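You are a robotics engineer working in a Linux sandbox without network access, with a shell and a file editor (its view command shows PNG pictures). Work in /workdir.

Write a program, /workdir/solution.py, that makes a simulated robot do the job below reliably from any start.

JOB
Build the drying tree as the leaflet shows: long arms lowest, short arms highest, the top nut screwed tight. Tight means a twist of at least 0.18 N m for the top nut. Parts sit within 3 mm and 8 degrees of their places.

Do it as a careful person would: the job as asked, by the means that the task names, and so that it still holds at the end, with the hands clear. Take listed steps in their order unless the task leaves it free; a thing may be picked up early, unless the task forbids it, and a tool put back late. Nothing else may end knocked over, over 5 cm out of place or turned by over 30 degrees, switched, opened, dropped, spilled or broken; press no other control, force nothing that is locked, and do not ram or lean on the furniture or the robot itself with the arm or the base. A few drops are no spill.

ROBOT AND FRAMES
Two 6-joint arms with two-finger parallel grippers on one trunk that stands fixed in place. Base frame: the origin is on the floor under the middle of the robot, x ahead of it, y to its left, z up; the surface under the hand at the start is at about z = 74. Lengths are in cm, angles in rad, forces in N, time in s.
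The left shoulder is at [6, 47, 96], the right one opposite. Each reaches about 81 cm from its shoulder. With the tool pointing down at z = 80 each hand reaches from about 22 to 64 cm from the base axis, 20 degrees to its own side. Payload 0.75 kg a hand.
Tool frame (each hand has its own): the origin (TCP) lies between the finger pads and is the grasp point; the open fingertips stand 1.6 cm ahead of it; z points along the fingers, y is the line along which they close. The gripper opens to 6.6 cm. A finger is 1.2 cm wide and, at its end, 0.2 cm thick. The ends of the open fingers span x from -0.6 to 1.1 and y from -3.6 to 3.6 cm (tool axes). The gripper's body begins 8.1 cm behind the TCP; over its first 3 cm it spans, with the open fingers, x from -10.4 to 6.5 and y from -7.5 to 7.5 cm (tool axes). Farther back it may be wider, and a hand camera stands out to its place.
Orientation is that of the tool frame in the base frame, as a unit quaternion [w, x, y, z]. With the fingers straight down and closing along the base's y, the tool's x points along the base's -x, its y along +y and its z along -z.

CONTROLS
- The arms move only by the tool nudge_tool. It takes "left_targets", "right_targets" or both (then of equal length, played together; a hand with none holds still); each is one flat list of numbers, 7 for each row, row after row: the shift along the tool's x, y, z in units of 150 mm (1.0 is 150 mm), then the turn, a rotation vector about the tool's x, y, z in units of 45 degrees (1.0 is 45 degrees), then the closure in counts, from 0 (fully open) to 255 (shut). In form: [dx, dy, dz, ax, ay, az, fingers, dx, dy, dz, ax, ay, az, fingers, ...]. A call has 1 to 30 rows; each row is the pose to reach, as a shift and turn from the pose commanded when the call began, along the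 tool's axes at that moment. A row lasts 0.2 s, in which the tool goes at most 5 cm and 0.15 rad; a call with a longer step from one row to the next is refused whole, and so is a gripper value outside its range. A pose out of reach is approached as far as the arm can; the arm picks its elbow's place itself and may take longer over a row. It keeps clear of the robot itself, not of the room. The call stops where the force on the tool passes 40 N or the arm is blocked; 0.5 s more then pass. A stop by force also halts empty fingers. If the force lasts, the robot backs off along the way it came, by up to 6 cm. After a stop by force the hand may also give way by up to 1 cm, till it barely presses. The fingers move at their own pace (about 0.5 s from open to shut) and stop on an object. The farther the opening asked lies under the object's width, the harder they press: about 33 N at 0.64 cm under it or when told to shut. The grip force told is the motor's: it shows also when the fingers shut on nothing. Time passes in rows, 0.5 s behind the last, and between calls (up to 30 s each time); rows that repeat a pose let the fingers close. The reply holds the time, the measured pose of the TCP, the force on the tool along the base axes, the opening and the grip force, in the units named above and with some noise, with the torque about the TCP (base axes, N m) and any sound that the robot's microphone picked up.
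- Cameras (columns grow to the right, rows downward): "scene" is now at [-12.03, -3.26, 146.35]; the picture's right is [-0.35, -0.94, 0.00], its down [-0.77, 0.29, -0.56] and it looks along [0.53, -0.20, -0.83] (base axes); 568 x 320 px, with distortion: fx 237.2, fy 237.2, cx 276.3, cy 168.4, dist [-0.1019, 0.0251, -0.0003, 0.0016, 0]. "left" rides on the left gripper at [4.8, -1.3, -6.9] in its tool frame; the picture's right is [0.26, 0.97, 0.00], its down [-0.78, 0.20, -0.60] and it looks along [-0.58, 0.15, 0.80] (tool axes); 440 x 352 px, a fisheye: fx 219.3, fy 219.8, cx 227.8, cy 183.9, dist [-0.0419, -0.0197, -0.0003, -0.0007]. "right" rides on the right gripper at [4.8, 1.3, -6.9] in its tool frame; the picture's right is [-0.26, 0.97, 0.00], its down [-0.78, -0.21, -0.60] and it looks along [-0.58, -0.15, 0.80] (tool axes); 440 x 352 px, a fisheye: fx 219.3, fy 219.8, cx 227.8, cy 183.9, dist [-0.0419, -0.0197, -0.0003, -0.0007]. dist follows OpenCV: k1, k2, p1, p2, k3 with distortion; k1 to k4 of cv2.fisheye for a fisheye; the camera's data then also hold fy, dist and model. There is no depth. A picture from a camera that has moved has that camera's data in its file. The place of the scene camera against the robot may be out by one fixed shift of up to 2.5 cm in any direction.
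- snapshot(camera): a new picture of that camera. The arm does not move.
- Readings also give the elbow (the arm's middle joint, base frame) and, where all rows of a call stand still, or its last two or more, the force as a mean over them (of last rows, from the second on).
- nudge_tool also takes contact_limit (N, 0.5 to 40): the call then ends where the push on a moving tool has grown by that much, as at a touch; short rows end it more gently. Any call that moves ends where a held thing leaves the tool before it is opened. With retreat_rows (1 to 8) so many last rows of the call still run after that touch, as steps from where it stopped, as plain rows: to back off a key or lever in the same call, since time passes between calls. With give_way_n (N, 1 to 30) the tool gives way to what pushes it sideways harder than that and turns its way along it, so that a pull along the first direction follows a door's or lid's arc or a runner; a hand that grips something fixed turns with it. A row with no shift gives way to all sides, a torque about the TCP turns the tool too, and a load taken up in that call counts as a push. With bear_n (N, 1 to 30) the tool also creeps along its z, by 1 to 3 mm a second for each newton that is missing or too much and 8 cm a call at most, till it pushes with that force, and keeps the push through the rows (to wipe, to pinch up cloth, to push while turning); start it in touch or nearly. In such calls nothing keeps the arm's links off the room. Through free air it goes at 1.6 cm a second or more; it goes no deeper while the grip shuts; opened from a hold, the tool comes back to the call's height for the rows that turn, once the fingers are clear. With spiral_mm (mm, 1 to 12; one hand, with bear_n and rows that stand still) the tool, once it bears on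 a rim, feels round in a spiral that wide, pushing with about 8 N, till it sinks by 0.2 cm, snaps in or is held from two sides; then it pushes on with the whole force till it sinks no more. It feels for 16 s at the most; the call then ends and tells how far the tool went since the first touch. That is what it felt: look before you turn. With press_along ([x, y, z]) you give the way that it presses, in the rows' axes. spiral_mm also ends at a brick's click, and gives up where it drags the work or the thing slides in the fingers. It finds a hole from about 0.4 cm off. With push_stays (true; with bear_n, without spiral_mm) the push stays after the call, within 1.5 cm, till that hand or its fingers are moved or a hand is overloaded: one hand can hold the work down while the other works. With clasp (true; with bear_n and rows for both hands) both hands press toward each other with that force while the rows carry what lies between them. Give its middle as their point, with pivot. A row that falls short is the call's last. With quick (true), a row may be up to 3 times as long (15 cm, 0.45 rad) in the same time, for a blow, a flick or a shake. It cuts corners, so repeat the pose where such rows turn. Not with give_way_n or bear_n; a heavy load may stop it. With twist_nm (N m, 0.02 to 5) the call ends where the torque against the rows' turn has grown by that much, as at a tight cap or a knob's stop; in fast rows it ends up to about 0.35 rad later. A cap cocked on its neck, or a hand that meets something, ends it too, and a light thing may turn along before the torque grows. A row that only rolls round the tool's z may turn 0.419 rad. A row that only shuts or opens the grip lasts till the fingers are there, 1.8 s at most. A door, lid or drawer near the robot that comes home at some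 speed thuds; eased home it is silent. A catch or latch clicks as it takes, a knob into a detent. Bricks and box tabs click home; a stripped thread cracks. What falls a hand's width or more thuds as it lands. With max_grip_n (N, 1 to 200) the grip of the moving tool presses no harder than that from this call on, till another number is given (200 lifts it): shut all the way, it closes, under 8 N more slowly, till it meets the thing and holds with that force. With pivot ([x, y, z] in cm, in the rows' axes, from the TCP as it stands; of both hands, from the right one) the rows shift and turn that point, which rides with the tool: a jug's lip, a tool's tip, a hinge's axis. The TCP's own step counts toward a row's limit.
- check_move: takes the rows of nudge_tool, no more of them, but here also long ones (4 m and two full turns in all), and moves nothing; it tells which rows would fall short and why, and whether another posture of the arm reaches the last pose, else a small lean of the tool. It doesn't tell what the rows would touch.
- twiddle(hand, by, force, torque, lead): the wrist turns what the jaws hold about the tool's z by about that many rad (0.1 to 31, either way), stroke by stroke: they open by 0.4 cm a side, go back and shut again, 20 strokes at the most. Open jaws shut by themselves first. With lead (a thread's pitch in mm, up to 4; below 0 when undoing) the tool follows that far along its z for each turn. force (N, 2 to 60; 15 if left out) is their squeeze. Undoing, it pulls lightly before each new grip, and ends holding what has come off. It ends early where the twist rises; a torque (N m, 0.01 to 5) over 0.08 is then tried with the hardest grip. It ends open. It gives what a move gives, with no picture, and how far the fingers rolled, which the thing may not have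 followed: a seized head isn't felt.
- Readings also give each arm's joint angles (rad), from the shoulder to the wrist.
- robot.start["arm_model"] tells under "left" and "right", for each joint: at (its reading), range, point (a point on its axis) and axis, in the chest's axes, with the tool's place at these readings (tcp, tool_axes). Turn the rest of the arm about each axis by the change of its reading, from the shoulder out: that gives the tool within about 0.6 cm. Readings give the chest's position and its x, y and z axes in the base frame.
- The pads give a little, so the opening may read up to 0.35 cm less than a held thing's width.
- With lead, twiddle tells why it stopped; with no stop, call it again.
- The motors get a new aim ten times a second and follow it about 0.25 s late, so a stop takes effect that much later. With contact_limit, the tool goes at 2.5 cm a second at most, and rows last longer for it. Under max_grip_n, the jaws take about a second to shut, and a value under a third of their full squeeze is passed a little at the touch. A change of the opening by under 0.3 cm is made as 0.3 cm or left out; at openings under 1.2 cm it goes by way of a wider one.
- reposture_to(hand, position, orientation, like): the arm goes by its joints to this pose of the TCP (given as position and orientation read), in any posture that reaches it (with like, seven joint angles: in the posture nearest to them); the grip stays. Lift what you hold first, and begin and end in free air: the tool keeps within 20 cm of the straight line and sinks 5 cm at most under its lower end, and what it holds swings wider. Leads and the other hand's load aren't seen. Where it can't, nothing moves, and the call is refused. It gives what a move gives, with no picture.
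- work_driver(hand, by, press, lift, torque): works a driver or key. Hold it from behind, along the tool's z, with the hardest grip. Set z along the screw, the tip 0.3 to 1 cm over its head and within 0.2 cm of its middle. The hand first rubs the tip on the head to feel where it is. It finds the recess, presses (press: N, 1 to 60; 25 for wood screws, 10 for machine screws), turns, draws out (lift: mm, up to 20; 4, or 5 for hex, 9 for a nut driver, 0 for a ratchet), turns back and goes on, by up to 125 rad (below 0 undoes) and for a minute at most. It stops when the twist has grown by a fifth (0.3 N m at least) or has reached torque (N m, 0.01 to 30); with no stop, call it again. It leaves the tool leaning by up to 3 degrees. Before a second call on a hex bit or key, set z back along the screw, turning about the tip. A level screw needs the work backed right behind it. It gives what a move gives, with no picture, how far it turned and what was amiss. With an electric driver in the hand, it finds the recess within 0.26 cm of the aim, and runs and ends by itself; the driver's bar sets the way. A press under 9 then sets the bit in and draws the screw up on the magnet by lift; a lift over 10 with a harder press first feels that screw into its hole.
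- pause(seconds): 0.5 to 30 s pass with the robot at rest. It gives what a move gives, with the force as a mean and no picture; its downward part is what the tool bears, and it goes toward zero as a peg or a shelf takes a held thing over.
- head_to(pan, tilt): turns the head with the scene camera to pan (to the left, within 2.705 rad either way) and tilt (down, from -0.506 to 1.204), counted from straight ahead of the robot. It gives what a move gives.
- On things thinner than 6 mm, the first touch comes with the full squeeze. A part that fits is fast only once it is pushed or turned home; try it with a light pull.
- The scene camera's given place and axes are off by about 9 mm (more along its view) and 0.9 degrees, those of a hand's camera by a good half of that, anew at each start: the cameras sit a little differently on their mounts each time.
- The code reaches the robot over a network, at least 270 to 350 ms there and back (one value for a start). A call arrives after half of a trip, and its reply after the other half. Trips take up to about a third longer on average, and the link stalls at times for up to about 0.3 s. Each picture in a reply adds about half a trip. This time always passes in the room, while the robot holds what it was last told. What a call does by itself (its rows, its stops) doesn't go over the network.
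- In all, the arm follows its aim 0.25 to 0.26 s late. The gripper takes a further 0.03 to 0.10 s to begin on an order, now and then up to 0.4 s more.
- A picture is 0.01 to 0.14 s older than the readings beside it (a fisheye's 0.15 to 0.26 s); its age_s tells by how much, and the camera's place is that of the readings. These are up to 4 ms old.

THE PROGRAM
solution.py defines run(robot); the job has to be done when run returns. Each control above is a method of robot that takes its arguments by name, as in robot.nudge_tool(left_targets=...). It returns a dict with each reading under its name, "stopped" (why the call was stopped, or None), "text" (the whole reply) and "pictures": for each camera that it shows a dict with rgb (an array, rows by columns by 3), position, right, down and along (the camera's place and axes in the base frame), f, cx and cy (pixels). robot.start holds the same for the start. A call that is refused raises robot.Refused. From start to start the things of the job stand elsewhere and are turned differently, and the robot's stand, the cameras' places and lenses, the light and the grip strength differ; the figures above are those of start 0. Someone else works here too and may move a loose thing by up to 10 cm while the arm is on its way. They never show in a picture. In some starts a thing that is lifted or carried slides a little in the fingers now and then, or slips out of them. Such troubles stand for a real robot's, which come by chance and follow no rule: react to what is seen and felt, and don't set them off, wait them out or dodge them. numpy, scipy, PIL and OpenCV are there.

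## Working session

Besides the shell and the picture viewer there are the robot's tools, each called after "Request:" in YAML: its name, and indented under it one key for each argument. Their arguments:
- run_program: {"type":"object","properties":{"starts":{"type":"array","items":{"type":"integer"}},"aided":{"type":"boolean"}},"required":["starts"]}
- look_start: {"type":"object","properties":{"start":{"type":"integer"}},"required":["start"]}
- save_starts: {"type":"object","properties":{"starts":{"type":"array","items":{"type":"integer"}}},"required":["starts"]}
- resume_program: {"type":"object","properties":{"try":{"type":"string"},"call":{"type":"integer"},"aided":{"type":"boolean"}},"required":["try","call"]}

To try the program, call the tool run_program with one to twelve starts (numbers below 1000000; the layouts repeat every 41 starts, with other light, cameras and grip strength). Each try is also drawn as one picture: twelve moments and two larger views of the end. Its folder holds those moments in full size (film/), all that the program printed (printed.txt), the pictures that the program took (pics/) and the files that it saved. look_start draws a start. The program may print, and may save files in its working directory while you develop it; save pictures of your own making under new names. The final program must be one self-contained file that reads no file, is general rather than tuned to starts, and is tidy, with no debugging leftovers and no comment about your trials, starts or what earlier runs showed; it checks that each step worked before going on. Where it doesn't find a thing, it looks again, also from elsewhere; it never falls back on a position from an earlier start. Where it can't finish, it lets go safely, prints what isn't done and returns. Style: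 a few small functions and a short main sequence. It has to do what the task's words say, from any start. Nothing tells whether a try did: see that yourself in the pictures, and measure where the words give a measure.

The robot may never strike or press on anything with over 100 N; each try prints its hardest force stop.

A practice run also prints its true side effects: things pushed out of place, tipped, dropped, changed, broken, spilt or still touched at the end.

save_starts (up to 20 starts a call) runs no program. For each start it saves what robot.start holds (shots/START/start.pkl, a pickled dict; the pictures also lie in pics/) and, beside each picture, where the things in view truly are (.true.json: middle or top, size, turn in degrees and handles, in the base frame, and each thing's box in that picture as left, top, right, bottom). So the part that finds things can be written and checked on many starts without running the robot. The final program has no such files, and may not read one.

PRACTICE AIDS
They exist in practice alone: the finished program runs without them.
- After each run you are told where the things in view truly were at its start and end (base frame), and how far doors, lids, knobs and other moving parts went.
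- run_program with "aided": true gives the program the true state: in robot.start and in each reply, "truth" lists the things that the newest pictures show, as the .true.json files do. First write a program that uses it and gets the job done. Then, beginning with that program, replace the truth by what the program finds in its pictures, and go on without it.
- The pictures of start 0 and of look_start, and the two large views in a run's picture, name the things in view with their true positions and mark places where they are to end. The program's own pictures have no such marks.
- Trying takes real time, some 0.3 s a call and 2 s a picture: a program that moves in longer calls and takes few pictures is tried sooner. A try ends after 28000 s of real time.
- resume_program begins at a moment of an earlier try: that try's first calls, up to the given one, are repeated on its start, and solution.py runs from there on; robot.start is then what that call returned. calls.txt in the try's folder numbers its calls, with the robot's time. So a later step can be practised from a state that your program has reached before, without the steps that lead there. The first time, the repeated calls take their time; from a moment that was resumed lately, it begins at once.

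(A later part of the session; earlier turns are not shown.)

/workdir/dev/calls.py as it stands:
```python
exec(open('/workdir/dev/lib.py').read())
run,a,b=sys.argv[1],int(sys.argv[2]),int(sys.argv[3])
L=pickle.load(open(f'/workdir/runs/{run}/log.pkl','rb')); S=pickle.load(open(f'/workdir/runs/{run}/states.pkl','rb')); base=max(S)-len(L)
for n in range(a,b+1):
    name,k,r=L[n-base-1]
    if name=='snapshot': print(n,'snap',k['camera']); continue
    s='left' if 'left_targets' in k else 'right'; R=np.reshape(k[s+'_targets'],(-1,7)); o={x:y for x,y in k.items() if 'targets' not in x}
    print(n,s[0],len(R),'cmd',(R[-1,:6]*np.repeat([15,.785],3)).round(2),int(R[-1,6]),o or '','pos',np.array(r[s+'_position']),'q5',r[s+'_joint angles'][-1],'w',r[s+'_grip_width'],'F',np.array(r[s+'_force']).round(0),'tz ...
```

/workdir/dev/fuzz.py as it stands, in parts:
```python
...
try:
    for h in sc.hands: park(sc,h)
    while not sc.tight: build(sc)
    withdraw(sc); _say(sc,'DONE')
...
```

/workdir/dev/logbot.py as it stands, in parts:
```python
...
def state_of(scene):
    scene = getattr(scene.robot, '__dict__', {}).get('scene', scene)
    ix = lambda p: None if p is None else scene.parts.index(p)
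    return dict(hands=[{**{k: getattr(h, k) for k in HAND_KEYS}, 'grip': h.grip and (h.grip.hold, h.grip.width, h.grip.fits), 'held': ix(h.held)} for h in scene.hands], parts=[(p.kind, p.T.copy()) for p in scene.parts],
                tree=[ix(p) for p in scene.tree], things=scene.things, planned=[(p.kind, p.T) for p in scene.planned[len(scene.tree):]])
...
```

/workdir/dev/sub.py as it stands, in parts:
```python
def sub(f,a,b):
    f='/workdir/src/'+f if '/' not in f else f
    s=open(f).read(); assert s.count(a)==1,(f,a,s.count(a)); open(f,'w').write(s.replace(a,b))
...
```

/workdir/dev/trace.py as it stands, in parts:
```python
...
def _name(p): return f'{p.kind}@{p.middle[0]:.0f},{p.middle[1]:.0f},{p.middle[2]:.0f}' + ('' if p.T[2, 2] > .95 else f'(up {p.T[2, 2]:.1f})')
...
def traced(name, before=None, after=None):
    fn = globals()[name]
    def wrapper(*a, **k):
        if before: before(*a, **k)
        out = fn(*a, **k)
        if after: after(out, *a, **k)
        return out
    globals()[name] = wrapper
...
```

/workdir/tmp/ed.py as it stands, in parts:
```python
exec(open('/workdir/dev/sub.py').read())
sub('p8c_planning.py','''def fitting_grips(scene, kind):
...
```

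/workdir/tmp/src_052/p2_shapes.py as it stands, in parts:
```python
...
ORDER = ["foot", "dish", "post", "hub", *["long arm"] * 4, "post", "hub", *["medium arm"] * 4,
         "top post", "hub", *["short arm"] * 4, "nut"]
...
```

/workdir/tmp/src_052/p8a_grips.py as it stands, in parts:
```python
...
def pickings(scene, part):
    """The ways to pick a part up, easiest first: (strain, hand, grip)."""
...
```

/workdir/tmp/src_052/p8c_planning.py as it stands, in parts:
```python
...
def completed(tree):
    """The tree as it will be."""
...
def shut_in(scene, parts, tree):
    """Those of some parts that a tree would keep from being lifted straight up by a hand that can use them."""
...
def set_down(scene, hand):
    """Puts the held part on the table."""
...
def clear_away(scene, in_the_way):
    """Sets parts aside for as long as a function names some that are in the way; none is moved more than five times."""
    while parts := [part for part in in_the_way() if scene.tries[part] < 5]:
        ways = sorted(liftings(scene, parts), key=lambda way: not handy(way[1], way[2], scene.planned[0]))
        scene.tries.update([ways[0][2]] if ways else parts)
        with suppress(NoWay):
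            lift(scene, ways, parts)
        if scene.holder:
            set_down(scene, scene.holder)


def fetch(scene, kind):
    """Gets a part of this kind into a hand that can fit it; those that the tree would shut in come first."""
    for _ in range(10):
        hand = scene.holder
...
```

```bash
cd /workdir && grep -v "lined up" tmp/fuzz/149.txt | cut -c1-150 | head -60; grep -n "nut\|TROUBLE\|found\|site" tmp/fuzz/110.txt | cut -c1-130 | head -50
```

```text
===== 048_start436
[2|9s|1c] 1 foot
[2|9s|8c]   site [31.12  7.87  0.96] from [48.22 11.    1.35]
[2|9s|9c]   take hub@29,2,75 left tilt 0 w5.9 fit at [-0.   0.   1.2]
[5|17s|9c] TROUBLE Lost: the hub was moved by someone  <build place_foot clear_away lift take_from_table take examine find_near>
[35|104s|10c]   found hub@34,3,75
[35|104s|10c] 1 foot
[35|104s|16c]   site [31.12  7.87  0.96] from [48.22 11.    1.35]
[35|104s|16c]   take hub@34,3,75 left tilt 0 w5.9 fit at [-0.  -0.   1.2]
[59|150s|24c]   put hub@56,48,75
[59|150s|24c]   take medium arm@34,15,75(up -0.0) left tilt 0 w1.2 - at [11.8  0.2  0.6]
[84|200s|28c]   put medium arm@44,56,75(up 0.0)
[84|200s|29c]   take foot@48,11,77 left tilt 0 w2.6 fit at [-0.   0.   2.2]
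[116|258s|30c]   dragged to [42.25 10.05  1.11] goal [42.52  9.96  1.22]
[116|258s|31c]   take foot@42,10,77 left tilt 0 w2.6 fit at [-0.   0.   2.2]
[149|317s|32c]   dragged to [36.55  8.95  0.98] goal [36.69  8.96  1.04]
[149|317s|33c]   take foot@37,9,77 left tilt 0 w2.6 fit at [0.  0.  2.2]
[178|371s|34c]   dragged to [31.13  7.69  0.97] goal [31.12  7.87  0.96]
[178|371s|34c] 2 dish
[181|381s|34c]   take nut@63,-33,76 right tilt 11 w3.3 - at [0.  0.  2.6]
[207|430s|55c]   put nut@27,-7,76
[210|442s|58c]   take dish@60,30,75 left tilt 0 w3.6 fit at [ 0.  -0.   1.3]
[243|537s|60c] 3 post
[245|544s|60c]   take post@56,-8,80 right tilt 23 w1.2 fit at [-0.  -0.   9.5]
[279|618s|62c] 4 hub
[279|618s|63c]   take hub@31,-46,75 right tilt 11 w5.9 fit at [0.  0.  1.2]
[311|693s|64c] 5 long arm
[314|703s|64c]   take nut@27,-7,76 left tilt 11 w3.3 - at [-0.   0.   2.5]
[341|755s|75c]   put nut@52,18,76
[341|755s|76c]   take long arm@39,29,77 left tilt 1 w1.2 fit at [0.5 0.  0.8]
[357|783s|76c] TROUBLE Dropped: the long arm has slipped from the left hand  <build add_part fetch lift glide shift play>
[374|826s|77c]   found long arm@39,31,77(up 0.0)
[374|826s|77c] 5 long arm
[374|826s|78c]   take long arm@38,-18,77 right tilt 11 w1.2 fit at [0.5 0.  0.8]
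[407|908s|79c] 6 long arm
[407|908s|79c]   take long arm@37,-22,77 right tilt 12 w1.2 fit at [0.5 0.  0.8]
[445|993s|81c] 7 long arm
[445|993s|84c] TROUBLE NoWay: no hand can get at the long arm  <build add_part fetch lift lift lift lift>
[468|1065s|86c] 7 long arm
[468|1065s|89c] TROUBLE NoWay: no hand can get at the long arm  <build add_part fetch lift lift lift lift>
[486|1119s|91c] 7 long arm
[486|1119s|94c] TROUBLE NoWay: no hand can get at the long arm  <build add_part fetch lift lift lift lift>
[505|1178s|96c] 7 long arm
[505|1178s|99c] TROUBLE NoWay: no hand can get at the long arm  <build add_part fetch lift lift lift lift>
[522|1227s|101c] 7 long arm
[522|1227s|104c] TROUBLE NoWay: no hand can get at the long arm  <build add_part fetch lift lift lift lift>
[540|1280s|106c] 7 long arm
[540|1280s|109c] TROUBLE NoWay: no hand can get at the long arm  <build add_part fetch lift lift lift lift>
[557|1327s|111c] 7 long arm
[557|1327s|114c] TROUBLE NoWay: no hand can get at the long arm  <build add_part fetch lift lift lift lift>
[575|1381s|116c] 7 long arm
[575|1381s|119c] TROUBLE NoWay: no hand can get at the long arm  <build add_part fetch lift lift lift lift>
[594|1442s|121c] 7 long arm
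[594|1442s|124c] TROUBLE NoWay: no hand can get at the long arm  <build add_part fetch lift lift lift lift>
[611|1489s|126c] 7 long arm
Traceback (most recent call last):
  File "/workdir/src/p8c_planning.py", line 135, in lift
    return lift(scene, liftings(scene, parts), parts)
  File "/workdir/src/p8c_planning.py", line 135, in lift
    return lift(scene, liftings(scene, parts), parts)
3:[2|9s|10c]   site [31.12  7.87  0.96] from [39.09  4.6   1.52]
9:[62|122s|14c]   take nut@36,-48,76 right tilt 11 w3.3 - at [ 0.  -0.   2.6]
10:[86|167s|34c]   put nut@42,-1,76
12:[105|206s|37c] TROUBLE Dropped: the dish has slipped from the left hand  <build add_part put_on line_up travel follow follow pl
13:[122|251s|38c]   found dish@55,39,75
15:[122|251s|42c]   site [31.12  7.87  2.53] from [31.07  8.23  1.76]
17:[144|291s|43c] TROUBLE Lost: the foot was moved by someone  <build place_foot drag examine find_near>
18:[174|378s|44c]   found foot@36,-0,77
20:[174|378s|48c]   site [31.12  7.87  0.96] from [36.06 -0.3   1.72]
27:[249|523s|55c] TROUBLE Dropped: the dish has slipped from the left hand  <build add_part fetch lift glide shift play>
28:[266|565s|56c]   found dish@53,38,75
30:[266|565s|59c]   site [31.12  7.87  2.53] from [30.91  8.17  1.78]
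41:[381|825s|68c] TROUBLE Dropped: the hub has slipped from the right hand  <build add_part fetch lift glide shift play>
42:[410|900s|70c]   found hub@51,-22,75
118:[1287|2925s|132c] 21 nut
119:[1290|2934s|133c]   take nut@42,-1,76 right tilt 45 w3.3 - at [0.  0.  2.6]
120:[1314|2977s|151c]   put nut@42,-6,76
121:[1314|2977s|151c]   take nut@42,-6,76 right tilt 34 w3.3 - at [ 0.  -0.   2.5]
122:[1338|3016s|170c]   put nut@48,-11,76
123:[1338|3016s|170c]   take nut@48,-11,76 right tilt 34 w3.3 - at [ 0.  -0.   2.5]
124:[1363|3056s|188c]   put nut@46,-8,76
125:[1363|3056s|188c]   take nut@46,-8,76 right tilt 34 w3.3 - at [-0.   0.   2.5]
126:[1386|3094s|207c]   put nut@50,-10,76
127:[1386|3094s|207c]   take nut@50,-10,76 right tilt 34 w3.3 - at [ 0.  -0.   2.5]
128:[1410|3133s|225c]   put nut@48,-8,76
129:[1410|3133s|225c] TROUBLE Trouble: the nut cannot be taken so that it can be fitted  <build add_part fetch>
130:[1431|3195s|228c] 21 nut
131:[1431|3195s|228c]   take nut@48,-8,76 right tilt 34 w3.3 - at [0.  0.  2.5]
132:[1455|3238s|247c]   put nut@49,-9,76
133:[1455|3238s|247c]   take nut@49,-9,76 right tilt 34 w3.3 - at [0.  0.  2.5]
134:[1478|3276s|264c]   put nut@45,-10,76
135:[1478|3276s|265c]   take nut@45,-10,76 right tilt 34 w3.3 - at [ 0.  -0.   2.5]
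136:[1502|3315s|282c]   put nut@43,-10,76
137:[1502|3315s|283c]   take nut@43,-10,76 right tilt 34 w3.3 - at [-0.  -0.   2.5]
138:[1525|3352s|300c]   put nut@44,-14,76
139:[1525|3352s|300c]   take nut@44,-14,76 right tilt 34 w3.3 - at [-0.   0.   2.5]
140:[1548|3390s|318c]   put nut@49,-15,76
141:[1548|3390s|318c] TROUBLE Trouble: the nut cannot be taken so that it can be fitted  <build add_part fetch>
142:[1569|3454s|321c] 21 nut
143:[1569|3454s|321c]   take nut@49,-15,76 right tilt 34 w3.3 - at [-0.   0.   2.5]
144:[1592|3495s|338c]   put nut@47,-9,76
145:[1592|3495s|338c]   take nut@47,-9,76 right tilt 34 w3.3 - at [0.  0.  2.5]
146:[1615|3532s|357c]   put nut@47,-10,76
147:[1615|3532s|357c]   take nut@47,-10,76 right tilt 23 w3.3 - at [-0.   0.   2.6]
148:[1639|3573s|377c]   put nut@48,-12,76
149:[1639|3573s|377c]   take nut@48,-12,76 right tilt 23 w3.3 - at [0.  0.  2.6]
150:[1663|3613s|395c]   put nut@46,-13,76
151:[1663|3613s|395c]   take nut@46,-13,76 right tilt 23 w3.3 - at [0.  0.  2.6]
152:[1689|3659s|414c]   put nut@43,-14,76
153:[1689|3659s|414c] TROUBLE Trouble: the nut cannot be taken so that it can be fitted  <build add_part fetch>
```

```bash
cd /workdir && python3 dev/calls.py 052_start578 702 709; sed -n 1,50p tmp/fuzz/110.txt | cut -c1-120; pgrep -f fuzz.py | wc -l; cat dev/fshow.py
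```

```text
702 r 6 cmd [ 2.51  4.37  1.58  0.02  0.01 -0.  ] 0  pos [ 47.22 -13.81  79.78] q5 -1.74 w 6.57 F [ 8.  5. -2.] tz -0.03 
703 r 3 cmd [-0.09  0.12  2.45 -0.01  0.   -0.  ] 0  pos [ 47.28 -13.25  78.84] q5 -1.747 w 6.57 F [-0. -0.  1.] tz 0.0 
704 snap right
705 r 4 cmd [-0.02 -0.45  1.43  0.01 -0.    0.02] 0  pos [ 47.68 -12.7   78.15] q5 -1.733 w 6.59 F [-5. -6.  8.] tz 0.16 
706 r 4 cmd [ 0.42  0.87  2.04 -0.04 -0.03 -0.01] 0  pos [ 47.76 -12.45  78.18] q5 -1.778 w 6.59 F [-3. -6. 22.] tz 0.12 
707 r 5 cmd [0. 0. 0. 0. 0. 0.] 0  pos [ 47.76 -12.43  78.18] q5 -1.778 w 6.59 F [-3. -6. 21.] tz 0.1 
708 r 5 cmd [-0.58 -0.44 -5.    0.02  0.   -0.  ] 0  pos [ 47.27 -13.52  78.97] q5 -1.777 w 6.57 F [ 6.  4. -3.] tz 0.02 
709 l 5 cmd [-0.  0. -0.  0.  0.  0.] 0  pos [32.29 60.45 99.39] q5 -0.042 w 6.59 F [3. 2. 0.] tz -0.06 
===== 049_start520
[2|9s|1c] 1 foot
[2|9s|10c]   site [31.12  7.87  0.96] from [39.09  4.6   1.52]
[2|9s|10c]   take foot@39,5,77 left tilt 0 w2.6 fit at [0.  0.  2.2]
[29|57s|12c]   dragged to [35.01  6.45  1.78] goal [35.11  6.24  1.63]
[29|57s|12c]   take foot@35,6,77 left tilt 0 w2.6 fit at [0.  0.  2.2]
[60|114s|13c]   dragged to [31.07  8.23  1.76] goal [31.12  7.87  1.75]
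[60|114s|13c] 2 dish
[62|122s|14c]   take nut@36,-48,76 right tilt 11 w3.3 - at [ 0.  -0.   2.6]
[86|167s|34c]   put nut@42,-1,76
[89|178s|36c]   take dish@57,38,75 left tilt 0 w3.6 fit at [0.  0.  1.3]
[105|206s|37c] TROUBLE Dropped: the dish has slipped from the left hand  <build add_part put_on line_up travel follow fo
[122|251s|38c]   found dish@55,39,75
[122|251s|38c] 1 foot
[122|251s|42c]   site [31.12  7.87  2.53] from [31.07  8.23  1.76]
[122|251s|42c]   take foot@31,8,77 left tilt 1 w2.6 fit at [0.  0.  2.2]
[144|291s|43c] TROUBLE Lost: the foot was moved by someone  <build place_foot drag examine find_near>
[174|378s|44c]   found foot@36,-0,77
[174|378s|44c] 1 foot
[174|378s|48c]   site [31.12  7.87  0.96] from [36.06 -0.3   1.72]
[174|378s|48c]   take foot@36,-0,77 left tilt 0 w2.6 fit at [0.  0.  2.2]
[203|430s|50c]   dragged to [33.4   3.84  1.72] goal [33.59  3.78  1.73]
[203|430s|50c]   take foot@33,4,77 left tilt 0 w2.6 fit at [-0.  -0.   2.2]
[232|489s|52c]   dragged to [30.91  8.17  1.78] goal [31.12  7.87  1.75]
[232|489s|52c] 2 dish
[232|489s|54c]   take dish@55,39,75 left tilt 0 w3.6 fit at [ 0.  -0.   1.3]
[249|523s|55c] TROUBLE Dropped: the dish has slipped from the left hand  <build add_part fetch lift glide shift play>
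[266|565s|56c]   found dish@53,38,75
[266|565s|56c] 1 foot
[266|565s|59c]   site [31.12  7.87  2.53] from [30.91  8.17  1.78]
[266|565s|60c]   take foot@31,8,77 left tilt 11 w2.6 fit at [-0.   0.   2.2]
[294|616s|61c]   dragged to [31.46  7.74  1.77] goal [31.12  7.87  1.75]
[294|616s|61c] 2 dish
[294|616s|64c]   take dish@53,38,75 left tilt 0 w3.6 fit at [-0.   0.   1.3]
[324|675s|65c]   lined up left tilt 1 room 0.64
[331|717s|65c] 3 post
[333|725s|66c]   take post@51,-4,80 right tilt 23 w1.2 fit at [-0.   0.   9.5]
[358|770s|67c]   lined up right tilt 21 room 0.55
[364|795s|67c] 4 hub
[364|795s|68c]   take hub@49,-22,75 right tilt 11 w5.9 fit at [-0.  -0.   1.2]
[381|825s|68c] TROUBLE Dropped: the hub has slipped from the right hand  <build add_part fetch lift glide shift play>
[410|900s|70c]   found hub@51,-22,75
[410|900s|70c] 4 hub
[410|900s|71c]   take hub@62,-41,75 right tilt 11 w5.9 fit at [-0.   0.   1.2]
[434|944s|72c]   lined up right tilt 11 room 0.31
[440|970s|72c] 5 long arm
[443|980s|72c]   take medium arm@45,16,75(up -0.0) left tilt 0 w1.2 - at [11.8  0.2  0.6]
[466|1021s|77c]   put medium arm@48,10,75(up 0.0)
[466|1021s|77c]   take long arm@35,29,77 left tilt 12 w1.2 fit at [0.5 0.  0.8]
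[493|1073s|79c]   lined up left tilt 12 room 0.43
7
"""fshow.py SEED: top map of a failed fuzz state"""
import sys; SEED=int(sys.argv[1]); sys.argv=sys.argv[:1]
exec(open('/workdir/dev/dry.py').read())
RUNS={int(r[9:])%41:r for r in sorted(os.listdir('/workdir/runs')) if r[:3] in('038','040','046','048','049')}
sc=scene_of(RUNS[SEED%41]); set_state(sc,pickle.load(open(f'/workdir/tmp/fuzz/{SEED}.pkl','rb')))
sh=np.dstack([(sc.things[0][1]==0)*.6,(sc.things[1][1]==0)*.5,(SPOTS[...,0]<19)*.5])
cv2.imwrite('/workdir/tmp/a.png',topmap(sc.parts,sh,3))
for p in [p for p in sc.loose if p.kind==ORDER[min(len(sc.tree),20)]]:
    print(_name(p),screw(p.T),'pickings',len(pickings(sc,p)),'no tree',len(pickings(sc.imagined(without=sc.tree),p)),'covered',covered(sc,p))
    s2=sc.imagined(); s2.things=sc.things[1:]; print('   no racks',len(pickings(s2,p)))
    s2=sc; n=[]
    for k in range(4): s2=s2.bolder(); n.append(len(pickings(s2,p)))
    print('   trimmed',n)
```

```bash
cd /workdir && cat src/p4_hand.py
```

```text
# ------------------------------------------------------------------ moving a hand

OPEN = 6.6
PAD = np.array([0.4, 0, 1.0])  # the middle between the pads, in the tool's frame
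FRICTION = np.array([5.5, 8, 8, 3, 2, 6]) * 1e-3  # how far each joint's aim leads it before it slides
STIFFNESS = np.array([43, 265, 227, 10.4, 37.1, 10.4])  # N m per rad
TOUCH = 13.0  # N; more upward force than the joints' friction feigns


def beads(xs, ys, zs, radius):
    return [(x, y, z, radius) for x in xs for y in ys for z in zs]


FINGER = np.array(beads((0.2, 0.62), [0.22], [1.35], 0.32) + beads((0.0, 0.85), [0.4], [0.6], 0.45)
                  + beads((-0.3, 1.1), [0.65], [-0.4], 0.6) + beads((-0.6, 0.45, 1.5), [1.05], [-1.6], 0.8)
                  + beads((-0.9, 0.5, 1.9), [1.5], [-3.1], 1.1) + beads((-1.6, 0.35, 2.3), [1.7], (-5, -7), 1.45))
BODY = np.array(beads((-5, -7.5, -10), (-1.2, 1.2), (-11, -13), 2.3) + beads((-0.7, 1.7), np.linspace(-6.2, 6.2, 7), [-9.3], 2.0)
                + beads([-1], (-1, 1), (-12.5, -16), 3.8) + [(4.7, 1.3, -8.5, 2.5), (3.5, 0, -11.5, 2.5)])


def gripper_balls(width):
    """The right gripper in its tool's frame, as balls (x, y, z, radius)."""
    finger = FINGER + [0, width / 2, 0, 0]
    return np.r_[finger, finger * [1, -1, 1, 1], BODY]


class Hand:
    """One arm with its gripper and camera. Joint angles are true ones: the readings plus an offset."""

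    def __init__(self, robot, side):
        self.robot, self.side, self.shoulder = robot, side, (MIRROR[side] @ SHOULDER)[:3, 3]
        self.offset, self.lead = np.zeros(6), np.zeros(6)
        self.closure, self.held, self.hold, self.grip, self.fellow = 0, None, None, None, None
        self.note(robot.start)
        self.stated_mount = inverse(tool_at(side, self.read)) @ camera_pose(robot.start["pictures"][side])
        self.mount, self.white, self.vivid = self.stated_mount, None, None
        self.blank = View(robot.start["pictures"][side], self)  # shows what the open fingers hide

    def note(self, reply):
        w, *v = unit(np.array(reply[self.side + "_orientation"], float))
        turn = unit(np.array(v)) * 2 * np.arctan2(length(v), w)
        self.read = joints_for(self.side, pose(reply[self.side + "_position"], turn))
        self.width = reply[self.side + "_grip_width"]
        self.force = np.array(reply.get(self.side + "_mean force", reply[self.side + "_force"]))
        self.reply = reply

    @property
    def q(self):
        return self.read + self.offset

    @property
    def tool(self):
        return tool_at(self.side, self.q)

    def room(self, q):
        """How far the joints are from their nearest limit in a posture; below zero it is out of reach."""
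        ahead = q[1] + q[2] / 2 - 0.15  # the wrist has to stay ahead of the shoulder's upright axis
        return min((q - self.offset - JOINT_LOW).min(), (JOINT_HIGH - q + self.offset).min(), ahead)

    def reachable(self, q):
        """The nearest to a posture that the joints can get to by the short way round."""
        read = self.read + (q - self.q + np.pi) % (2 * np.pi) - np.pi
        return read.clip(np.minimum(JOINT_LOW, self.read), np.maximum(JOINT_HIGH, self.read)) + self.offset

    def toward(self, T):
        """The posture for a tool pose, or the one that stretches toward it."""
        return joints_for(self.side, T, min(JOINT_LOW[2], self.read[2]) + self.offset[2])

    def balls(self, q=None, width=None):
        """The arm as balls: its gripper, then seven from the wrist on and five from the elbow on."""
        elbow, wrist, tool = links(self.side, self.q if q is None else q)
        gripper = gripper_balls(width or self.width) @ MIRROR[self.side]
        limbs = np.r_[np.linspace(wrist[:3, 3], elbow[:3, 3], 7, endpoint=False),
                      np.linspace(elbow[:3, 3], self.shoulder, 5)]
        return np.r_[np.c_[carry(tool, gripper[:, :3]), gripper[:, 3]], np.c_[limbs, np.full(12, 4.5)]]

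    def play(self, aims, pressing=False, **options):
        """Sends joint aims, one a row. Unless it presses, a joint that has slid is taken to be led by its friction."""
        back, before = inverse(tool_at(self.side, self.read + self.lead)), self.q
        units = np.repeat([15, np.pi / 4], 3)
        rows = [np.r_[screw(back @ tool_at(self.side, aim - self.offset)) / units, self.closure] for aim in aims]
        try:
            reply = self.robot.nudge_tool(**{self.side + "_targets": np.ravel(rows).tolist()}, **options)
        except self.robot.Refused as refusal:
            raise Trouble(f"a move of the {self.side} hand was refused: {refusal}") from None
        self.note(reply)
        self.lead = np.zeros(6) if reply["stopped"] else aims[-1] - self.q
        if not (pressing or reply["stopped"]):
            moved = self.q - before
            self.lead = np.where(abs(moved) > 0.008, FRICTION * np.sign(moved), self.lead.clip(-FRICTION, FRICTION))
        self.fellow.note(reply)
        if self.held:
            self.held.T = self.tool @ self.hold
        for hand in (self, self.fellow):
            if hand.held and abs(hand.width - hand.grip.width) > 0.45:
                part, hand.held = hand.held, None
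                raise Dropped(part, f"has slipped from the {hand.side} hand")
        return not reply["stopped"]

    def follow(self, path, speed=3.5):
        """Runs along a list of postures at so many cm a row, starting and ending gently."""
        path = np.array([self.q + self.lead, *path])
        fine = np.vstack([np.linspace(a, b, 20, endpoint=False) for a, b in zip(path, path[1:])] + [path[-1:]])
        tools = [tool_at(self.side, q) for q in fine]
        steps = np.array([gap(A, B) for A, B in zip(tools, tools[1:])])
        rows = np.r_[0, np.cumsum(np.maximum.reduce([length(steps[:, :3]) / speed, length(steps[:, 3:]) / 0.12,
                                                      abs(np.diff(fine, axis=0)).max(1) / 0.14]) + 1e-9)]
        calls = int(rows[-1] // 20) + 1
        share = rows[-1] / calls
        ease = np.minimum(np.minimum(*np.array([[1], [-1]]) * np.arange(int(share) + 3) + [[1], [int(share) + 3]]), 3)
        for call in range(calls):
            at = share * (call + np.cumsum(ease) / ease.sum()) if share > 1 else [share / 2, share]
            aims = np.array([np.interp(at, rows, joint) for joint in fine.T]).T
            moved = aims[-1] - aims[max(len(aims) - 4, 0)]
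            push = FRICTION * np.tanh(moved / 0.004)
            if not self.play([*(aims + push), aims[-1] + push]):
                raise Trouble(f"the {self.side} hand was stopped: {self.reply['stopped']}")

    def shift(self, path, push=0.0, **options):
        """A small move along some postures, with the joints' friction taken up first so that they start together."""
        change = path[-1] - self.q
        lead = np.where(abs(change) > 5e-4, FRICTION * np.sign(change), self.lead.clip(-FRICTION, FRICTION) / 2)
        return self.play([q + lead + push for q in (*path, path[-1])], **options)

    def glide(self, goal, held=np.eye(4), speed=0.5, **options):
        """Takes a pose that rides with the tool straight to the goal, at so many cm a row, as far as the arm reaches."""
        start = self.tool @ held
        way = gap(start, goal)
        rows = int(np.clip(max(length(way[:3]) / speed, length(way[3:]) / 0.05), 2, 28))
        poses = [nudged(start, start[:3, 3], way * (k + 1) / rows) for k in range(rows)]
        return self.shift([self.reachable(self.toward(T @ inverse(held))) for T in poses], **options)

    def correction(self, goal, held, leading=1, about=UP):
        """The change of the wrist and one more joint that gives a riding pose the goal's place and its turn about an axis."""
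        change, joints, wanted = np.zeros(6), [leading, 3, 4, 5], block_diag(np.eye(3), about)
        for _ in range(2):
            miss = gap(tool_at(self.side, self.q + change) @ held, goal)
            change[joints] += np.linalg.solve(wanted @ jacobian(self.side, self.q + change, held)[:, joints], wanted @ miss)
        return change

    def settle(self, goal, held):
        """Takes up what is left between a riding pose and its goal, till it touches down; tells whether it is about there."""
        along = self.tool[:3, 2]
        leading = np.argmax(abs(along @ jacobian(self.side, self.q)[:3, :3]) * [1, 1.5, 1])
        for leave in np.linspace(0.13, 0.34, 8):
            miss = gap(self.tool @ held, goal)
            if abs(miss[2]) < leave and length(miss[:2]) < leave + 0.07 or self.force[2] > TOUCH:
                break
            self.shift(np.linspace(self.q, self.q + self.correction(goal, held, leading, along), 4)[1:])
        return length(gap(self.tool @ held, goal)[:3]) < 0.6

    def dip(self, goal, held, depth, lead=0.013, wiggle=0.0):
        """Sets the wrist for a riding pose to pass through the goal, and takes it to some depth by the shoulder alone.

        The other joints are left to their friction, which would bend the way if they moved.
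        """
        change = self.correction(goal, held)
        turn = self.correction(goal @ spin(2, wiggle), held) - change
        drop = change[1] + depth / -jacobian(self.side, self.q, held)[2, 1]
        wrist, shoulder = self.q + change * [0, 0, 0, 1, 1, 1], np.eye(6)[1]
        shares = [(0, 0), (0.4, 0), (0.7, 0), (1, 0)] + ([(1, 1), (1, -1), (1, 0)] if wiggle else []) + [(1, 0)]
        self.play([wrist + shoulder * (drop * part + lead * np.sign(drop)) + turn * way for part, way in shares], pressing=True)

    def effort(self, force, held):
        """How far the joints' aims must lead them for a riding point to push with a force."""
        return jacobian(self.side, self.q, held)[:3].T @ force / 100 / STIFFNESS

    def relax(self):
        self.play(np.linspace(self.q + self.lead, self.q, 5)[1:], pressing=True)

    def roll(self, change, **options):
        """Turns the downward tool about the line between its pads, by the wrist alone; tells whether nothing stopped it."""
        start, step = self.q + self.lead, np.eye(6)[5] * MIRROR[self.side][1, 1] * change
        pads, aims = tool_at(self.side, start) @ pose(PAD), np.linspace(start, start + step, int(abs(change) / 0.14) + 2)
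        for q in aims:
            q[3:5] += np.linalg.solve(jacobian(self.side, q, pose(PAD))[:2, 3:5], gap(tool_at(self.side, q) @ pose(PAD), pads)[:2])
        return self.play([*aims[1:], aims[-1]], pressing=True, **options)

    @property
    def rolled(self):
        return self.q[5] * MIRROR[self.side][1, 1]

    @property
    def twist(self):
        """The torque with which the tool turns about its z, with the wrist's friction."""
        return -self.tool[:3, 2] @ self.reply[self.side + "_torque"]

    def jaws(self, width, **options):
        self.closure = float(np.clip(255 * (1 - width / OPEN), 0, 255))
        self.play([self.q + self.lead] * 5, pressing=True, **options)
```

```bash
cd /workdir && cat > tmp/f110.py <<'E'
import sys
src=open('/workdir/dev/fuzz.py').read()
a,b=src.split("try:\n    for h in sc.hands: park")
exec(a)
def _chk(s,k):
    nut=next((p for p in s.loose if p.kind=='nut'),None)
    if nut is None: return
    pl=completed(s.tree); stage = pl[:ORDER.index(k) + 4 if "arm" in k else len(s.tree) + 1]
    print('      NUT',_name(nut),'shut',bool(shut_in(s,[nut],stage)),bool(shut_in(s,[nut],pl[:20])),'rooms',Counter(h.side for h,_ in nut.rooms),'pick',Counter(h.side for _,h,_ in pickings(s,nut)),'tries',s.tries[nut],flush=True)
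    if k=='nut': pickle.dump(state_of(sc),open(f'/workdir/tmp/fuzz/{SEED}.pkl','wb')); sys.exit()
traced('add_part',_chk)
exec("try:\n    for h in sc.hands: park"+b)
E
export OMP_NUM_THREADS=1 OPENBLAS_NUM_THREADS=1; python3 tmp/f110.py 110 | grep -B1 "NUT" | grep -v "^--" | paste - - | cut -c1-220
```

```text
[60|114s|13c]   dragged to [31.07  8.23  1.76] goal [31.12  7.87  1.75]	      NUT nut@36,-48,76 shut True True rooms Counter({'right': 22}) pick Counter({'right': 122}) tries 0
[232|489s|52c]   dragged to [30.91  8.17  1.78] goal [31.12  7.87  1.75]	      NUT nut@42,-1,76 shut False True rooms Counter({'left': 21, 'right': 21}) pick Counter({'right': 75, 'left': 61}) tries 5
[294|616s|62c]   dragged to [31.46  7.74  1.77] goal [31.12  7.87  1.75]	      NUT nut@42,-1,76 shut False True rooms Counter({'left': 21, 'right': 21}) pick Counter({'right': 74, 'left': 59}) tries 5
[324|675s|66c]   lined up left tilt 1 room 0.64	      NUT nut@42,-1,76 shut False True rooms Counter({'left': 21, 'right': 21}) pick Counter({'right': 73, 'left': 57}) tries 5
[358|770s|68c]   lined up right tilt 21 room 0.55	      NUT nut@42,-1,76 shut False True rooms Counter({'left': 21, 'right': 21}) pick Counter({'right': 77, 'left': 45}) tries 5
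[410|900s|71c]   found hub@51,-22,75	      NUT nut@42,-1,76 shut False True rooms Counter({'left': 21, 'right': 21}) pick Counter({'right': 77, 'left': 45}) tries 5
[434|944s|74c]   lined up right tilt 11 room 0.31	      NUT nut@42,-1,76 shut True True rooms Counter({'left': 21, 'right': 21}) pick Counter({'right': 69, 'left': 35}) tries 5
[493|1073s|81c]   lined up left tilt 12 room 0.43	      NUT nut@42,-1,76 shut True True rooms Counter({'left': 21, 'right': 21}) pick Counter({'right': 70, 'left': 41}) tries 5
[527|1159s|83c]   lined up right tilt 33 room 0.09	      NUT nut@42,-1,76 shut True True rooms Counter({'left': 21, 'right': 21}) pick Counter({'right': 66, 'left': 36}) tries 5
[583|1289s|86c]   lined up left tilt 2 room 0.79	      NUT nut@42,-1,76 shut True True rooms Counter({'left': 21, 'right': 21}) pick Counter({'right': 68, 'left': 35}) tries 5
[665|1470s|92c]   lined up left tilt 13 room 0.67	      NUT nut@42,-1,76 shut True True rooms Counter({'left': 21, 'right': 21}) pick Counter({'right': 3}) tries 5
[700|1558s|94c]   lined up right tilt 23 room 0.31	      NUT nut@42,-1,76 shut True True rooms Counter({'left': 21, 'right': 21}) pick Counter({'right': 4, 'left': 1}) tries 5
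[733|1635s|96c]   lined up right tilt 23 room 0.38	      NUT nut@42,-1,76 shut True True rooms Counter({'left': 21, 'right': 21}) pick Counter({'right': 4, 'left': 1}) tries 5
[794|1774s|100c]   lined up right tilt 20 room 0.43	      NUT nut@42,-1,76 shut True True rooms Counter({'left': 21, 'right': 21}) pick Counter({'right': 3, 'left': 1}) tries 5
[832|1862s|102c]   lined up left tilt 11 room 0.57	      NUT nut@42,-1,76 shut True True rooms Counter({'left': 21, 'right': 21}) pick Counter({'right': 3, 'left': 1}) tries 5
[940|2099s|115c]   lined up left tilt 12 room 0.52	      NUT nut@42,-1,76 shut True True rooms Counter({'left': 21, 'right': 21}) pick Counter({'right': 3}) tries 5
[1051|2350s|125c]   lined up left tilt 1 room 0.28	      NUT nut@42,-1,76 shut True True rooms Counter({'left': 21, 'right': 21}) pick Counter({'right': 3}) tries 5
[1084|2428s|127c]   lined up right tilt 32 room 0.28	      NUT nut@42,-1,76 shut True True rooms Counter({'left': 21, 'right': 21}) pick Counter({'right': 4}) tries 5
[1119|2510s|129c]   lined up right tilt 31 room 0.27	      NUT nut@42,-1,76 shut True True rooms Counter({'left': 21, 'right': 21}) pick Counter({'right': 1}) tries 5
[1154|2606s|131c]   lined up left tilt 10 room 0.37	      NUT nut@42,-1,76 shut True True rooms Counter({'left': 21, 'right': 21}) pick Counter({'right': 1}) tries 5
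[1188|2684s|133c]   lined up left tilt 14 room 0.32	      NUT nut@42,-1,76 shut True True rooms Counter({'left': 21, 'right': 21}) pick Counter({'right': 4}) tries 5
[1222|2770s|135c]   lined up right tilt 35 room 0.07	      NUT nut@42,-1,76 shut True True rooms Counter({'left': 21, 'right': 21}) pick Counter({'right': 4}) tries 5
[1281|2900s|141c]   lined up left tilt 23 room 0.67	      NUT nut@42,-1,76 shut True True rooms Counter({'left': 21, 'right': 21}) pick Counter({'right': 4}) tries 5
```

```bash
cd /workdir && python3 - <<'E'
exec(open('dev/sub.py').read())
sub('p8c_planning.py','''        if scene.holder:
            set_down(scene, scene.holder)


def fetch''','''        if scene.holder:
            set_down(scene, scene.holder)
        elif not ways:
            break


def fetch''')
E
for r in 034 036 037 038 040 046 048 049 051 052; do grep -H "TROUBLE Dropped" runs/${r}_*/trace.txt 2>/dev/null; done | sed -E 's/runs.//; s/.trace.txt//; s/TROUBLE Dropped: the//; s/has slipped from the//' | cut -c1-170; ls -d runs/03[478]_* runs/04[0689]_* runs/05[12]_* | wc -l
```

```text
034_start11:[667|1419s|109c]  long arm  right hand  <build add_part fetch hand_over let_go jaws play>
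037_start21:[563|1192s|131c]  long arm  left hand  <build add_part fetch hand_over travel follow play>
037_start37:[785|1670s|143c]  medium arm  left hand  <build add_part put_on line_up travel follow play>
037_start37:[964|2036s|168c]  hub  right hand  <build add_part fetch lift glide shift play>
037_start37:[1042|2203s|179c]  short arm  right hand  <build add_part fetch lift glide shift play>
038_start29:[408|860s|135c]  long arm  left hand  <build add_part fetch lift glide shift play>
038_start29:[602|1282s|166c]  long arm  right hand  <build add_part fetch hand_over travel follow play>
040_start125:[776|1624s|209c]  medium arm  right hand  <build add_part fetch hand_over travel follow play>
040_start79:[233|516s|92c]  dish  left hand  <build add_part fetch lift glide shift play>
040_start79:[557|1185s|133c]  long arm  left hand  <build add_part put_on line_up travel follow play>
040_start79:[898|1890s|178c]  medium arm  left hand  <build add_part fetch hand_over travel follow play>
046_start224:[811|1645s|192c]  medium arm  right hand  <build add_part fetch hand_over travel follow play>
046_start250:[1080|2276s|250c]  short arm  right hand  <build add_part fetch lift glide shift play>
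046_start264:[509|1050s|142c]  long arm  left hand  <build add_part fetch hand_over travel follow play>
048_start418:[766|1535s|163c]  medium arm  left hand  <build add_part fetch hand_over travel follow play>
048_start418:[962|1942s|187c]  short arm  right hand  <build add_part put_on line_up travel follow play>
048_start418:[1092|2203s|206c]  short arm  right hand  <build add_part fetch lift glide shift play>
048_start447:[510|1079s|119c]  long arm  left hand  <build add_part fetch lift glide shift play>
048_start450:[687|1493s|220c]  hub  right hand  <build add_part put_on line_up travel follow play>
049_start418:[300|679s|109c]  dish  left hand  <build add_part put_on line_up travel follow play>
049_start498:[254|574s|95c]  hub  right hand  <build add_part put_on line_up travel follow play>
049_start512:[1006|2034s|201c]  hub  right hand  <build add_part put_on line_up travel follow play>
049_start513:[774|1587s|162c]  medium arm  right hand  <build add_part fetch hand_over travel follow play>
049_start520:[435|963s|142c]  nut  left hand  <build add_part clear_away set_down travel follow play>
051_start536:[859|1735s|163c]  medium arm  right hand  <build add_part fetch lift glide shift play>
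051_start536:[890|1805s|169c]  medium arm  right hand  <build add_part fetch lift glide shift play>
052_start586:[324|726s|103c]  hub  right hand  <build add_part put_on line_up travel follow play>
052_start600:[376|856s|121c]  hub  right hand  <build add_part fetch lift glide shift play>
79
```

```bash
cd /workdir && cat src/p1_geometry.py src/p2_shapes.py
```

```text
"""Builds the drying tree: foot, dish, three storeys (post, hub, four arms) and the top nut.

Lengths are in cm and angles in rad. A pose is a 4x4 matrix in the base frame. Every part is found
by fitting its edges in the hand cameras' pictures; every move is checked against all known parts.
"""
import itertools
from collections import Counter
from contextlib import suppress
from copy import copy
from functools import cache, cached_property, partial

import cv2
import numpy as np
from scipy import ndimage
from scipy.linalg import block_diag
from scipy.optimize import least_squares
from scipy.spatial.distance import cdist

TABLE = 74.0


class Trouble(Exception):
    """A step did not work."""


class NoWay(Trouble):
    """A move was not begun, as things stand in its way."""


class Lost(Trouble):
    """A part is not where it was thought to be."""

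    def __init__(self, part, why):
        super().__init__(f"the {part.kind} {why}")
        self.part = part


class Dropped(Lost):
    """A part has left the jaws."""


# ------------------------------------------------------------------ poses and the arms' geometry

def pose(place=(0, 0, 0), turn=(0, 0, 0)):
    """The pose with this place and this rotation (a vector or a matrix)."""
    T = np.eye(4)
    T[:3, 3] = place
    T[:3, :3] = turn if np.ndim(turn) == 2 else cv2.Rodrigues(np.array(turn, float))[0]
    return T


def spin(axis, angle):
    """A turn about the x (0), y (1) or z (2) axis."""
    T, i, j = np.eye(4), (axis + 1) % 3, (axis + 2) % 3
    T[i, i] = T[j, j] = np.cos(angle)
    T[j, i] = np.sin(angle)
    T[i, j] = -T[j, i]
    return T


def inverse(T):
    return pose(-T[:3, :3].T @ T[:3, 3], T[:3, :3].T)


def carry(T, points):
    return np.asarray(points, float) @ T[:3, :3].T + T[:3, 3]


def screw(T):
    """A pose as six numbers: its place and its rotation vector."""
    return np.r_[T[:3, 3], cv2.Rodrigues(T[:3, :3].copy())[0].ravel()]


def unscrew(x):
    return pose(x[:3], x[3:6])


def gap(A, B):
    """The shift and the turn, along the base axes, that lead from pose A to pose B."""
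    return screw(pose(B[:3, 3] - A[:3, 3], B[:3, :3] @ A[:3, :3].T))


def raised(T, height):
    return pose((0, 0, height)) @ T


def plumb(T):
    """A nearly upright pose, set upright."""
    return pose(T[:3, 3], (0, 0, np.arctan2(T[1, 0], T[0, 0])))


def length(v):
    return np.linalg.norm(v, axis=-1)


def unit(v):
    return v / (length(v)[..., None] + 1e-12)


DOWN = spin(1, np.pi)
MIRROR = {"right": np.eye(4), "left": np.diag([1.0, -1, 1, 1])}
SHOULDER, UPPER_ARM, FOREARM, HAND = pose((6, -47, 96)), pose((6, 0, 30)), pose((0, 0, 30)), pose((0, 0, 20))
JOINT_LOW = np.array([-1.6, -1.2, 0.4, -2.8, 0.3, -3.0])
JOINT_HIGH = np.array([1.7, 1.21, 2.95, 2.8, 2.15, 3.0])


def links(side, q):
    """The poses of the elbow, the wrist and the tool at the joint angles q."""
    elbow = SHOULDER @ spin(2, q[0]) @ spin(1, q[1]) @ UPPER_ARM
    wrist = elbow @ spin(1, q[2]) @ FOREARM
    tool = wrist @ spin(2, q[3]) @ spin(1, q[4]) @ spin(2, q[5]) @ HAND
    return [MIRROR[side] @ T @ MIRROR[side] for T in (elbow, wrist, tool)]


def tool_at(side, q):
    return links(side, q)[2]


def joints_for(side, T, straightest=0.0):
    """The joint angles for a tool pose; where the pose is too far, the arm points at it with the elbow at its straightest."""
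    T = MIRROR[side] @ T @ MIRROR[side]
    wrist = T[:3, 3] - HAND[2, 3] * T[:3, 2] - SHOULDER[:3, 3]
    upper, fore, crank = length(UPPER_ARM[:3, 3]), FOREARM[2, 3], np.arctan2(UPPER_ARM[0, 3], UPPER_ARM[2, 3])
    bend = max(np.arccos(np.clip((wrist @ wrist - upper ** 2 - fore ** 2) / (2 * upper * fore), -1, 1)), straightest - crank)
    waist = np.arctan2(wrist[1], wrist[0])
    lean = np.arctan2(length(wrist[:2]), wrist[2]) - np.arctan2(fore * np.sin(bend), upper + fore * np.cos(bend))
    M = (spin(2, waist) @ spin(1, lean + bend)).T @ T
    return np.array([waist, lean - crank, bend + crank, np.arctan2(M[1, 2], M[0, 2]),
                     np.arccos(np.clip(M[2, 2], -1, 1)), np.arctan2(M[2, 1], -M[2, 0])])


def jacobian(side, q, held=np.eye(4)):
    """How a pose that rides with the tool moves with each joint (6 x 6, base axes)."""
    T = tool_at(side, q) @ held
    return np.array([gap(T, tool_at(side, q + step) @ held) for step in np.eye(6) * 1e-4]).T / 1e-4


def looking(place, heading, pitch=0.0, roll=0.0):
    """A downward tool pose whose camera faces the heading; pitch lifts its gaze."""
    return pose(place) @ spin(2, heading) @ spin(1, -pitch) @ spin(0, roll) @ DOWN


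# ------------------------------------------------------------------ the shapes of the parts

def ring(radius, corners=32):
    angles = (np.arange(corners) + 0.5) * 2 * np.pi / corners
    return np.c_[np.cos(angles), np.sin(angles)] * radius / np.cos(np.pi / corners)


def square(long, wide=None, middle=(0, 0)):
    return np.array([[1, 1], [-1, 1], [-1, -1], [1, -1]]) * [long / 2, (wide or long) / 2] + middle


def layer(height, outline):
    return np.c_[outline, np.full(len(outline), height)]


UP = np.array([0.0, 0, 1])
SLABS = np.array([spin(2, k * np.pi / 8)[:3, 0] for k in range(8)] + [UP])


class Shape:
    """Convex solids, each a stack of (height, outline), and the rims of hollows in the first one.

    A solid's bulk is where its slabs cross. Its edges are sampled: place, direction and the two faces.
    The samples of a long edge weigh less, as they err alike. Each solid's edges may be eased with a radius.
    """

    def __init__(self, colour, solids, hollows=(), turns=4, eased=(0, 0, 0)):
        self.colour, self.turns = colour, turns
        solids = [[layer(*level) for level in solid] for solid in solids]
        spans = [np.vstack(solid) @ SLABS.T for solid in solids]
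        self.low, self.high = np.array([s.min(0) for s in spans]), np.array([s.max(0) for s in spans])
        edges = [(*edge, k) for k, solid in enumerate(solids) for edge in self.edges_of(solid)]
        for rim in (layer(*hollow) for hollow in hollows):
            edges += [(a, b, UP, unit(np.cross(UP, b - a)), False, 0) for a, b in zip(rim, np.roll(rim, -1, 0))]
        samples = [(a + (b - a) * (i + 0.5) / n, unit(b - a), 15 / (15 + n), *rest) for a, b, *rest in edges
                   for n in [max(1, round(length(b - a) / 0.25))] for i in range(n)]
        self.points, self.along, self.weight, self.face, self.next_face, self.rounded, self.solid = map(np.array, zip(*samples))
        self.eased = np.array(eased)[self.solid, None]
        self.middle = (self.points.min(0) + self.points.max(0)) / 2
        self.inner = np.array([np.vstack(solid).mean(0) for solid in solids])
        self.skin = self.points[np.unique(np.round(self.points / 0.9), axis=0, return_index=True)[1]]

    @staticmethod
    def edges_of(layers):
        sides = [unit(np.cross(np.roll(a, -1, 0) - a, b - a)) for a, b in zip(layers, layers[1:])]
        caps = np.tile(UP, (len(layers[0]), 1))
        for corners, below, above in zip(layers, [-caps] + sides, sides + [caps]):
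            yield from zip(corners, np.roll(corners, -1, 0), below, above, (below * above).sum(1) > 0.6)
        for a, b, side in zip(layers, layers[1:], sides):
            yield from zip(a, b, np.roll(side, 1, 0), side, itertools.repeat(len(a) > 8))


def column(outline, bottom, top):
    return [(bottom, outline), (top, outline)]


def arm_shape(long):
    """Its origin is where the peg leaves the bar; the bar runs along x."""
    return Shape("wood", [column(square(long, 1.2, (long / 2 - 0.6, 0)), 0, 1.2),
                          [(-1.8, square(0.55))] + column(square(0.9), -1.55, 0),
                          column(square(0.98, 0.94, (long - 1.1, 0)), 1.2, 2.1)], turns=1, eased=(0.09, 0, 0.09))


HOLES = [spin(2, k * np.pi / 2) @ pose((2.06, 0, 2.0)) for k in range(4)]
SHAPES = {
    "foot": Shape("dark", [column(ring(8, 64), 0, 0.9) + [(1.2, ring(7.7, 64))], column(ring(1.3), 1.2, 3.0), column(square(1.2), 3.0, 5.8)]),
    "dish": Shape("green", [[(0, ring(6.6, 64)), (1.4, ring(7.1, 64))]],
                  [(1.4, ring(6.4, 64)), (1.7, ring(1.8)), (1.7, ring(1.35))], turns=0),
    "post": Shape("pale", [column(ring(1.3), 0, 7.5), column(square(1.2), 7.5, 12.3)], eased=(0, 0.06)),
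    "top post": Shape("metal", [column(ring(1.3), 0, 7.5), column(square(1.16), 7.5, 9.55), column(ring(0.4, 16), 9.55, 10.9)]),
    "hub": Shape("green", [column(ring(2.95, 8), 0, 2.0)],
                 [(2.0, square(1.24))] + [(2.0, square(0.93, 0.93, hole[:2, 3])) for hole in HOLES]),
    "nut": Shape("green", [column(ring(1.15), 0, 1.95), column(ring(1.7), 1.95, 3.15) + [(3.7, ring(1.2))]], turns=0),
    "long arm": arm_shape(18.6), "medium arm": arm_shape(15.6), "short arm": arm_shape(12.6),
}
ARMS = ["long arm", "medium arm", "short arm"]
ORDER = ["foot", "dish", "post", "hub", *["long arm"] * 4, "post", "hub", *["medium arm"] * 4,
         "top post", "hub", *["short arm"] * 4, "nut"]


def rests(kind):
    """The ways in which a part may rest on the table."""
    shape, side = SHAPES[kind], np.pi / 2
    if "arm" in kind:
        turns = [spin(0, side), spin(0, -side), spin(1, 1.85 / shape.high[0, 0]), spin(0, np.pi) @ spin(1, 0.9 / shape.high[0, 0])]
    else:
        turns = [spin(1, lean) for lean in {"foot": [0], "dish": [0], "nut": [0, 1.3, side, np.pi]}.get(kind, [0, side])]
    return [raised(T, TABLE - carry(T, shape.points)[:, 2].min()) for T in turns]


class Part:
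    def __init__(self, kind, T):
        self.kind, self.shape, self.T = kind, SHAPES[kind], T

    @property
    def middle(self):
        return carry(self.T, self.shape.middle)

    @property
    def skin(self):
        return carry(self.T, self.shape.skin)

    @property
    def fallen(self):
        """0 for an arm or an upright part, 1 for a part on its side and 2 for one on its head."""
        return ("arm" not in self.kind) * round(1 - self.T[2, 2])

    @property
    def surfaced(self):
        """Its pose, raised where it seems sunk into the table."""
        return raised(self.T, max(TABLE - self.skin[:, 2].min(), 0))


class Bulk:
    """The space that some parts take up."""

    def __init__(self, parts):
        self.axes, self.low, self.high = np.zeros((0, 9, 3)), np.zeros((0, 9)), np.zeros((0, 9))
        for part in parts:
            axes = SLABS @ part.T[:3, :3].T
            self.axes = np.r_[self.axes, [axes] * len(part.shape.low)]
            self.low = np.r_[self.low, part.shape.low + axes @ part.T[:3, 3]]
            self.high = np.r_[self.high, part.shape.high + axes @ part.T[:3, 3]]

    def across(self, points):
        return (points @ self.axes.reshape(-1, 3).T).reshape(len(points), *self.low.shape)

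    def distance(self, points):
        """How far at least each point is from the nearest solid; below zero it is inside."""
        at = self.across(points)
        return np.maximum(self.low - at, at - self.high).max(2).min(1, initial=99)

    def hides(self, points, eye, margin):
        """Which solid, grown by the margin, stands between which point and the eye."""
        at = self.across(points)
        way = self.across(eye[None]) - at + 1e-9
        first, second = (self.low - margin - at) / way, (self.high + margin - at) / way
        return np.minimum(first, second).max(2).clip(0) < np.maximum(first, second).min(2).clip(None, 1)
```

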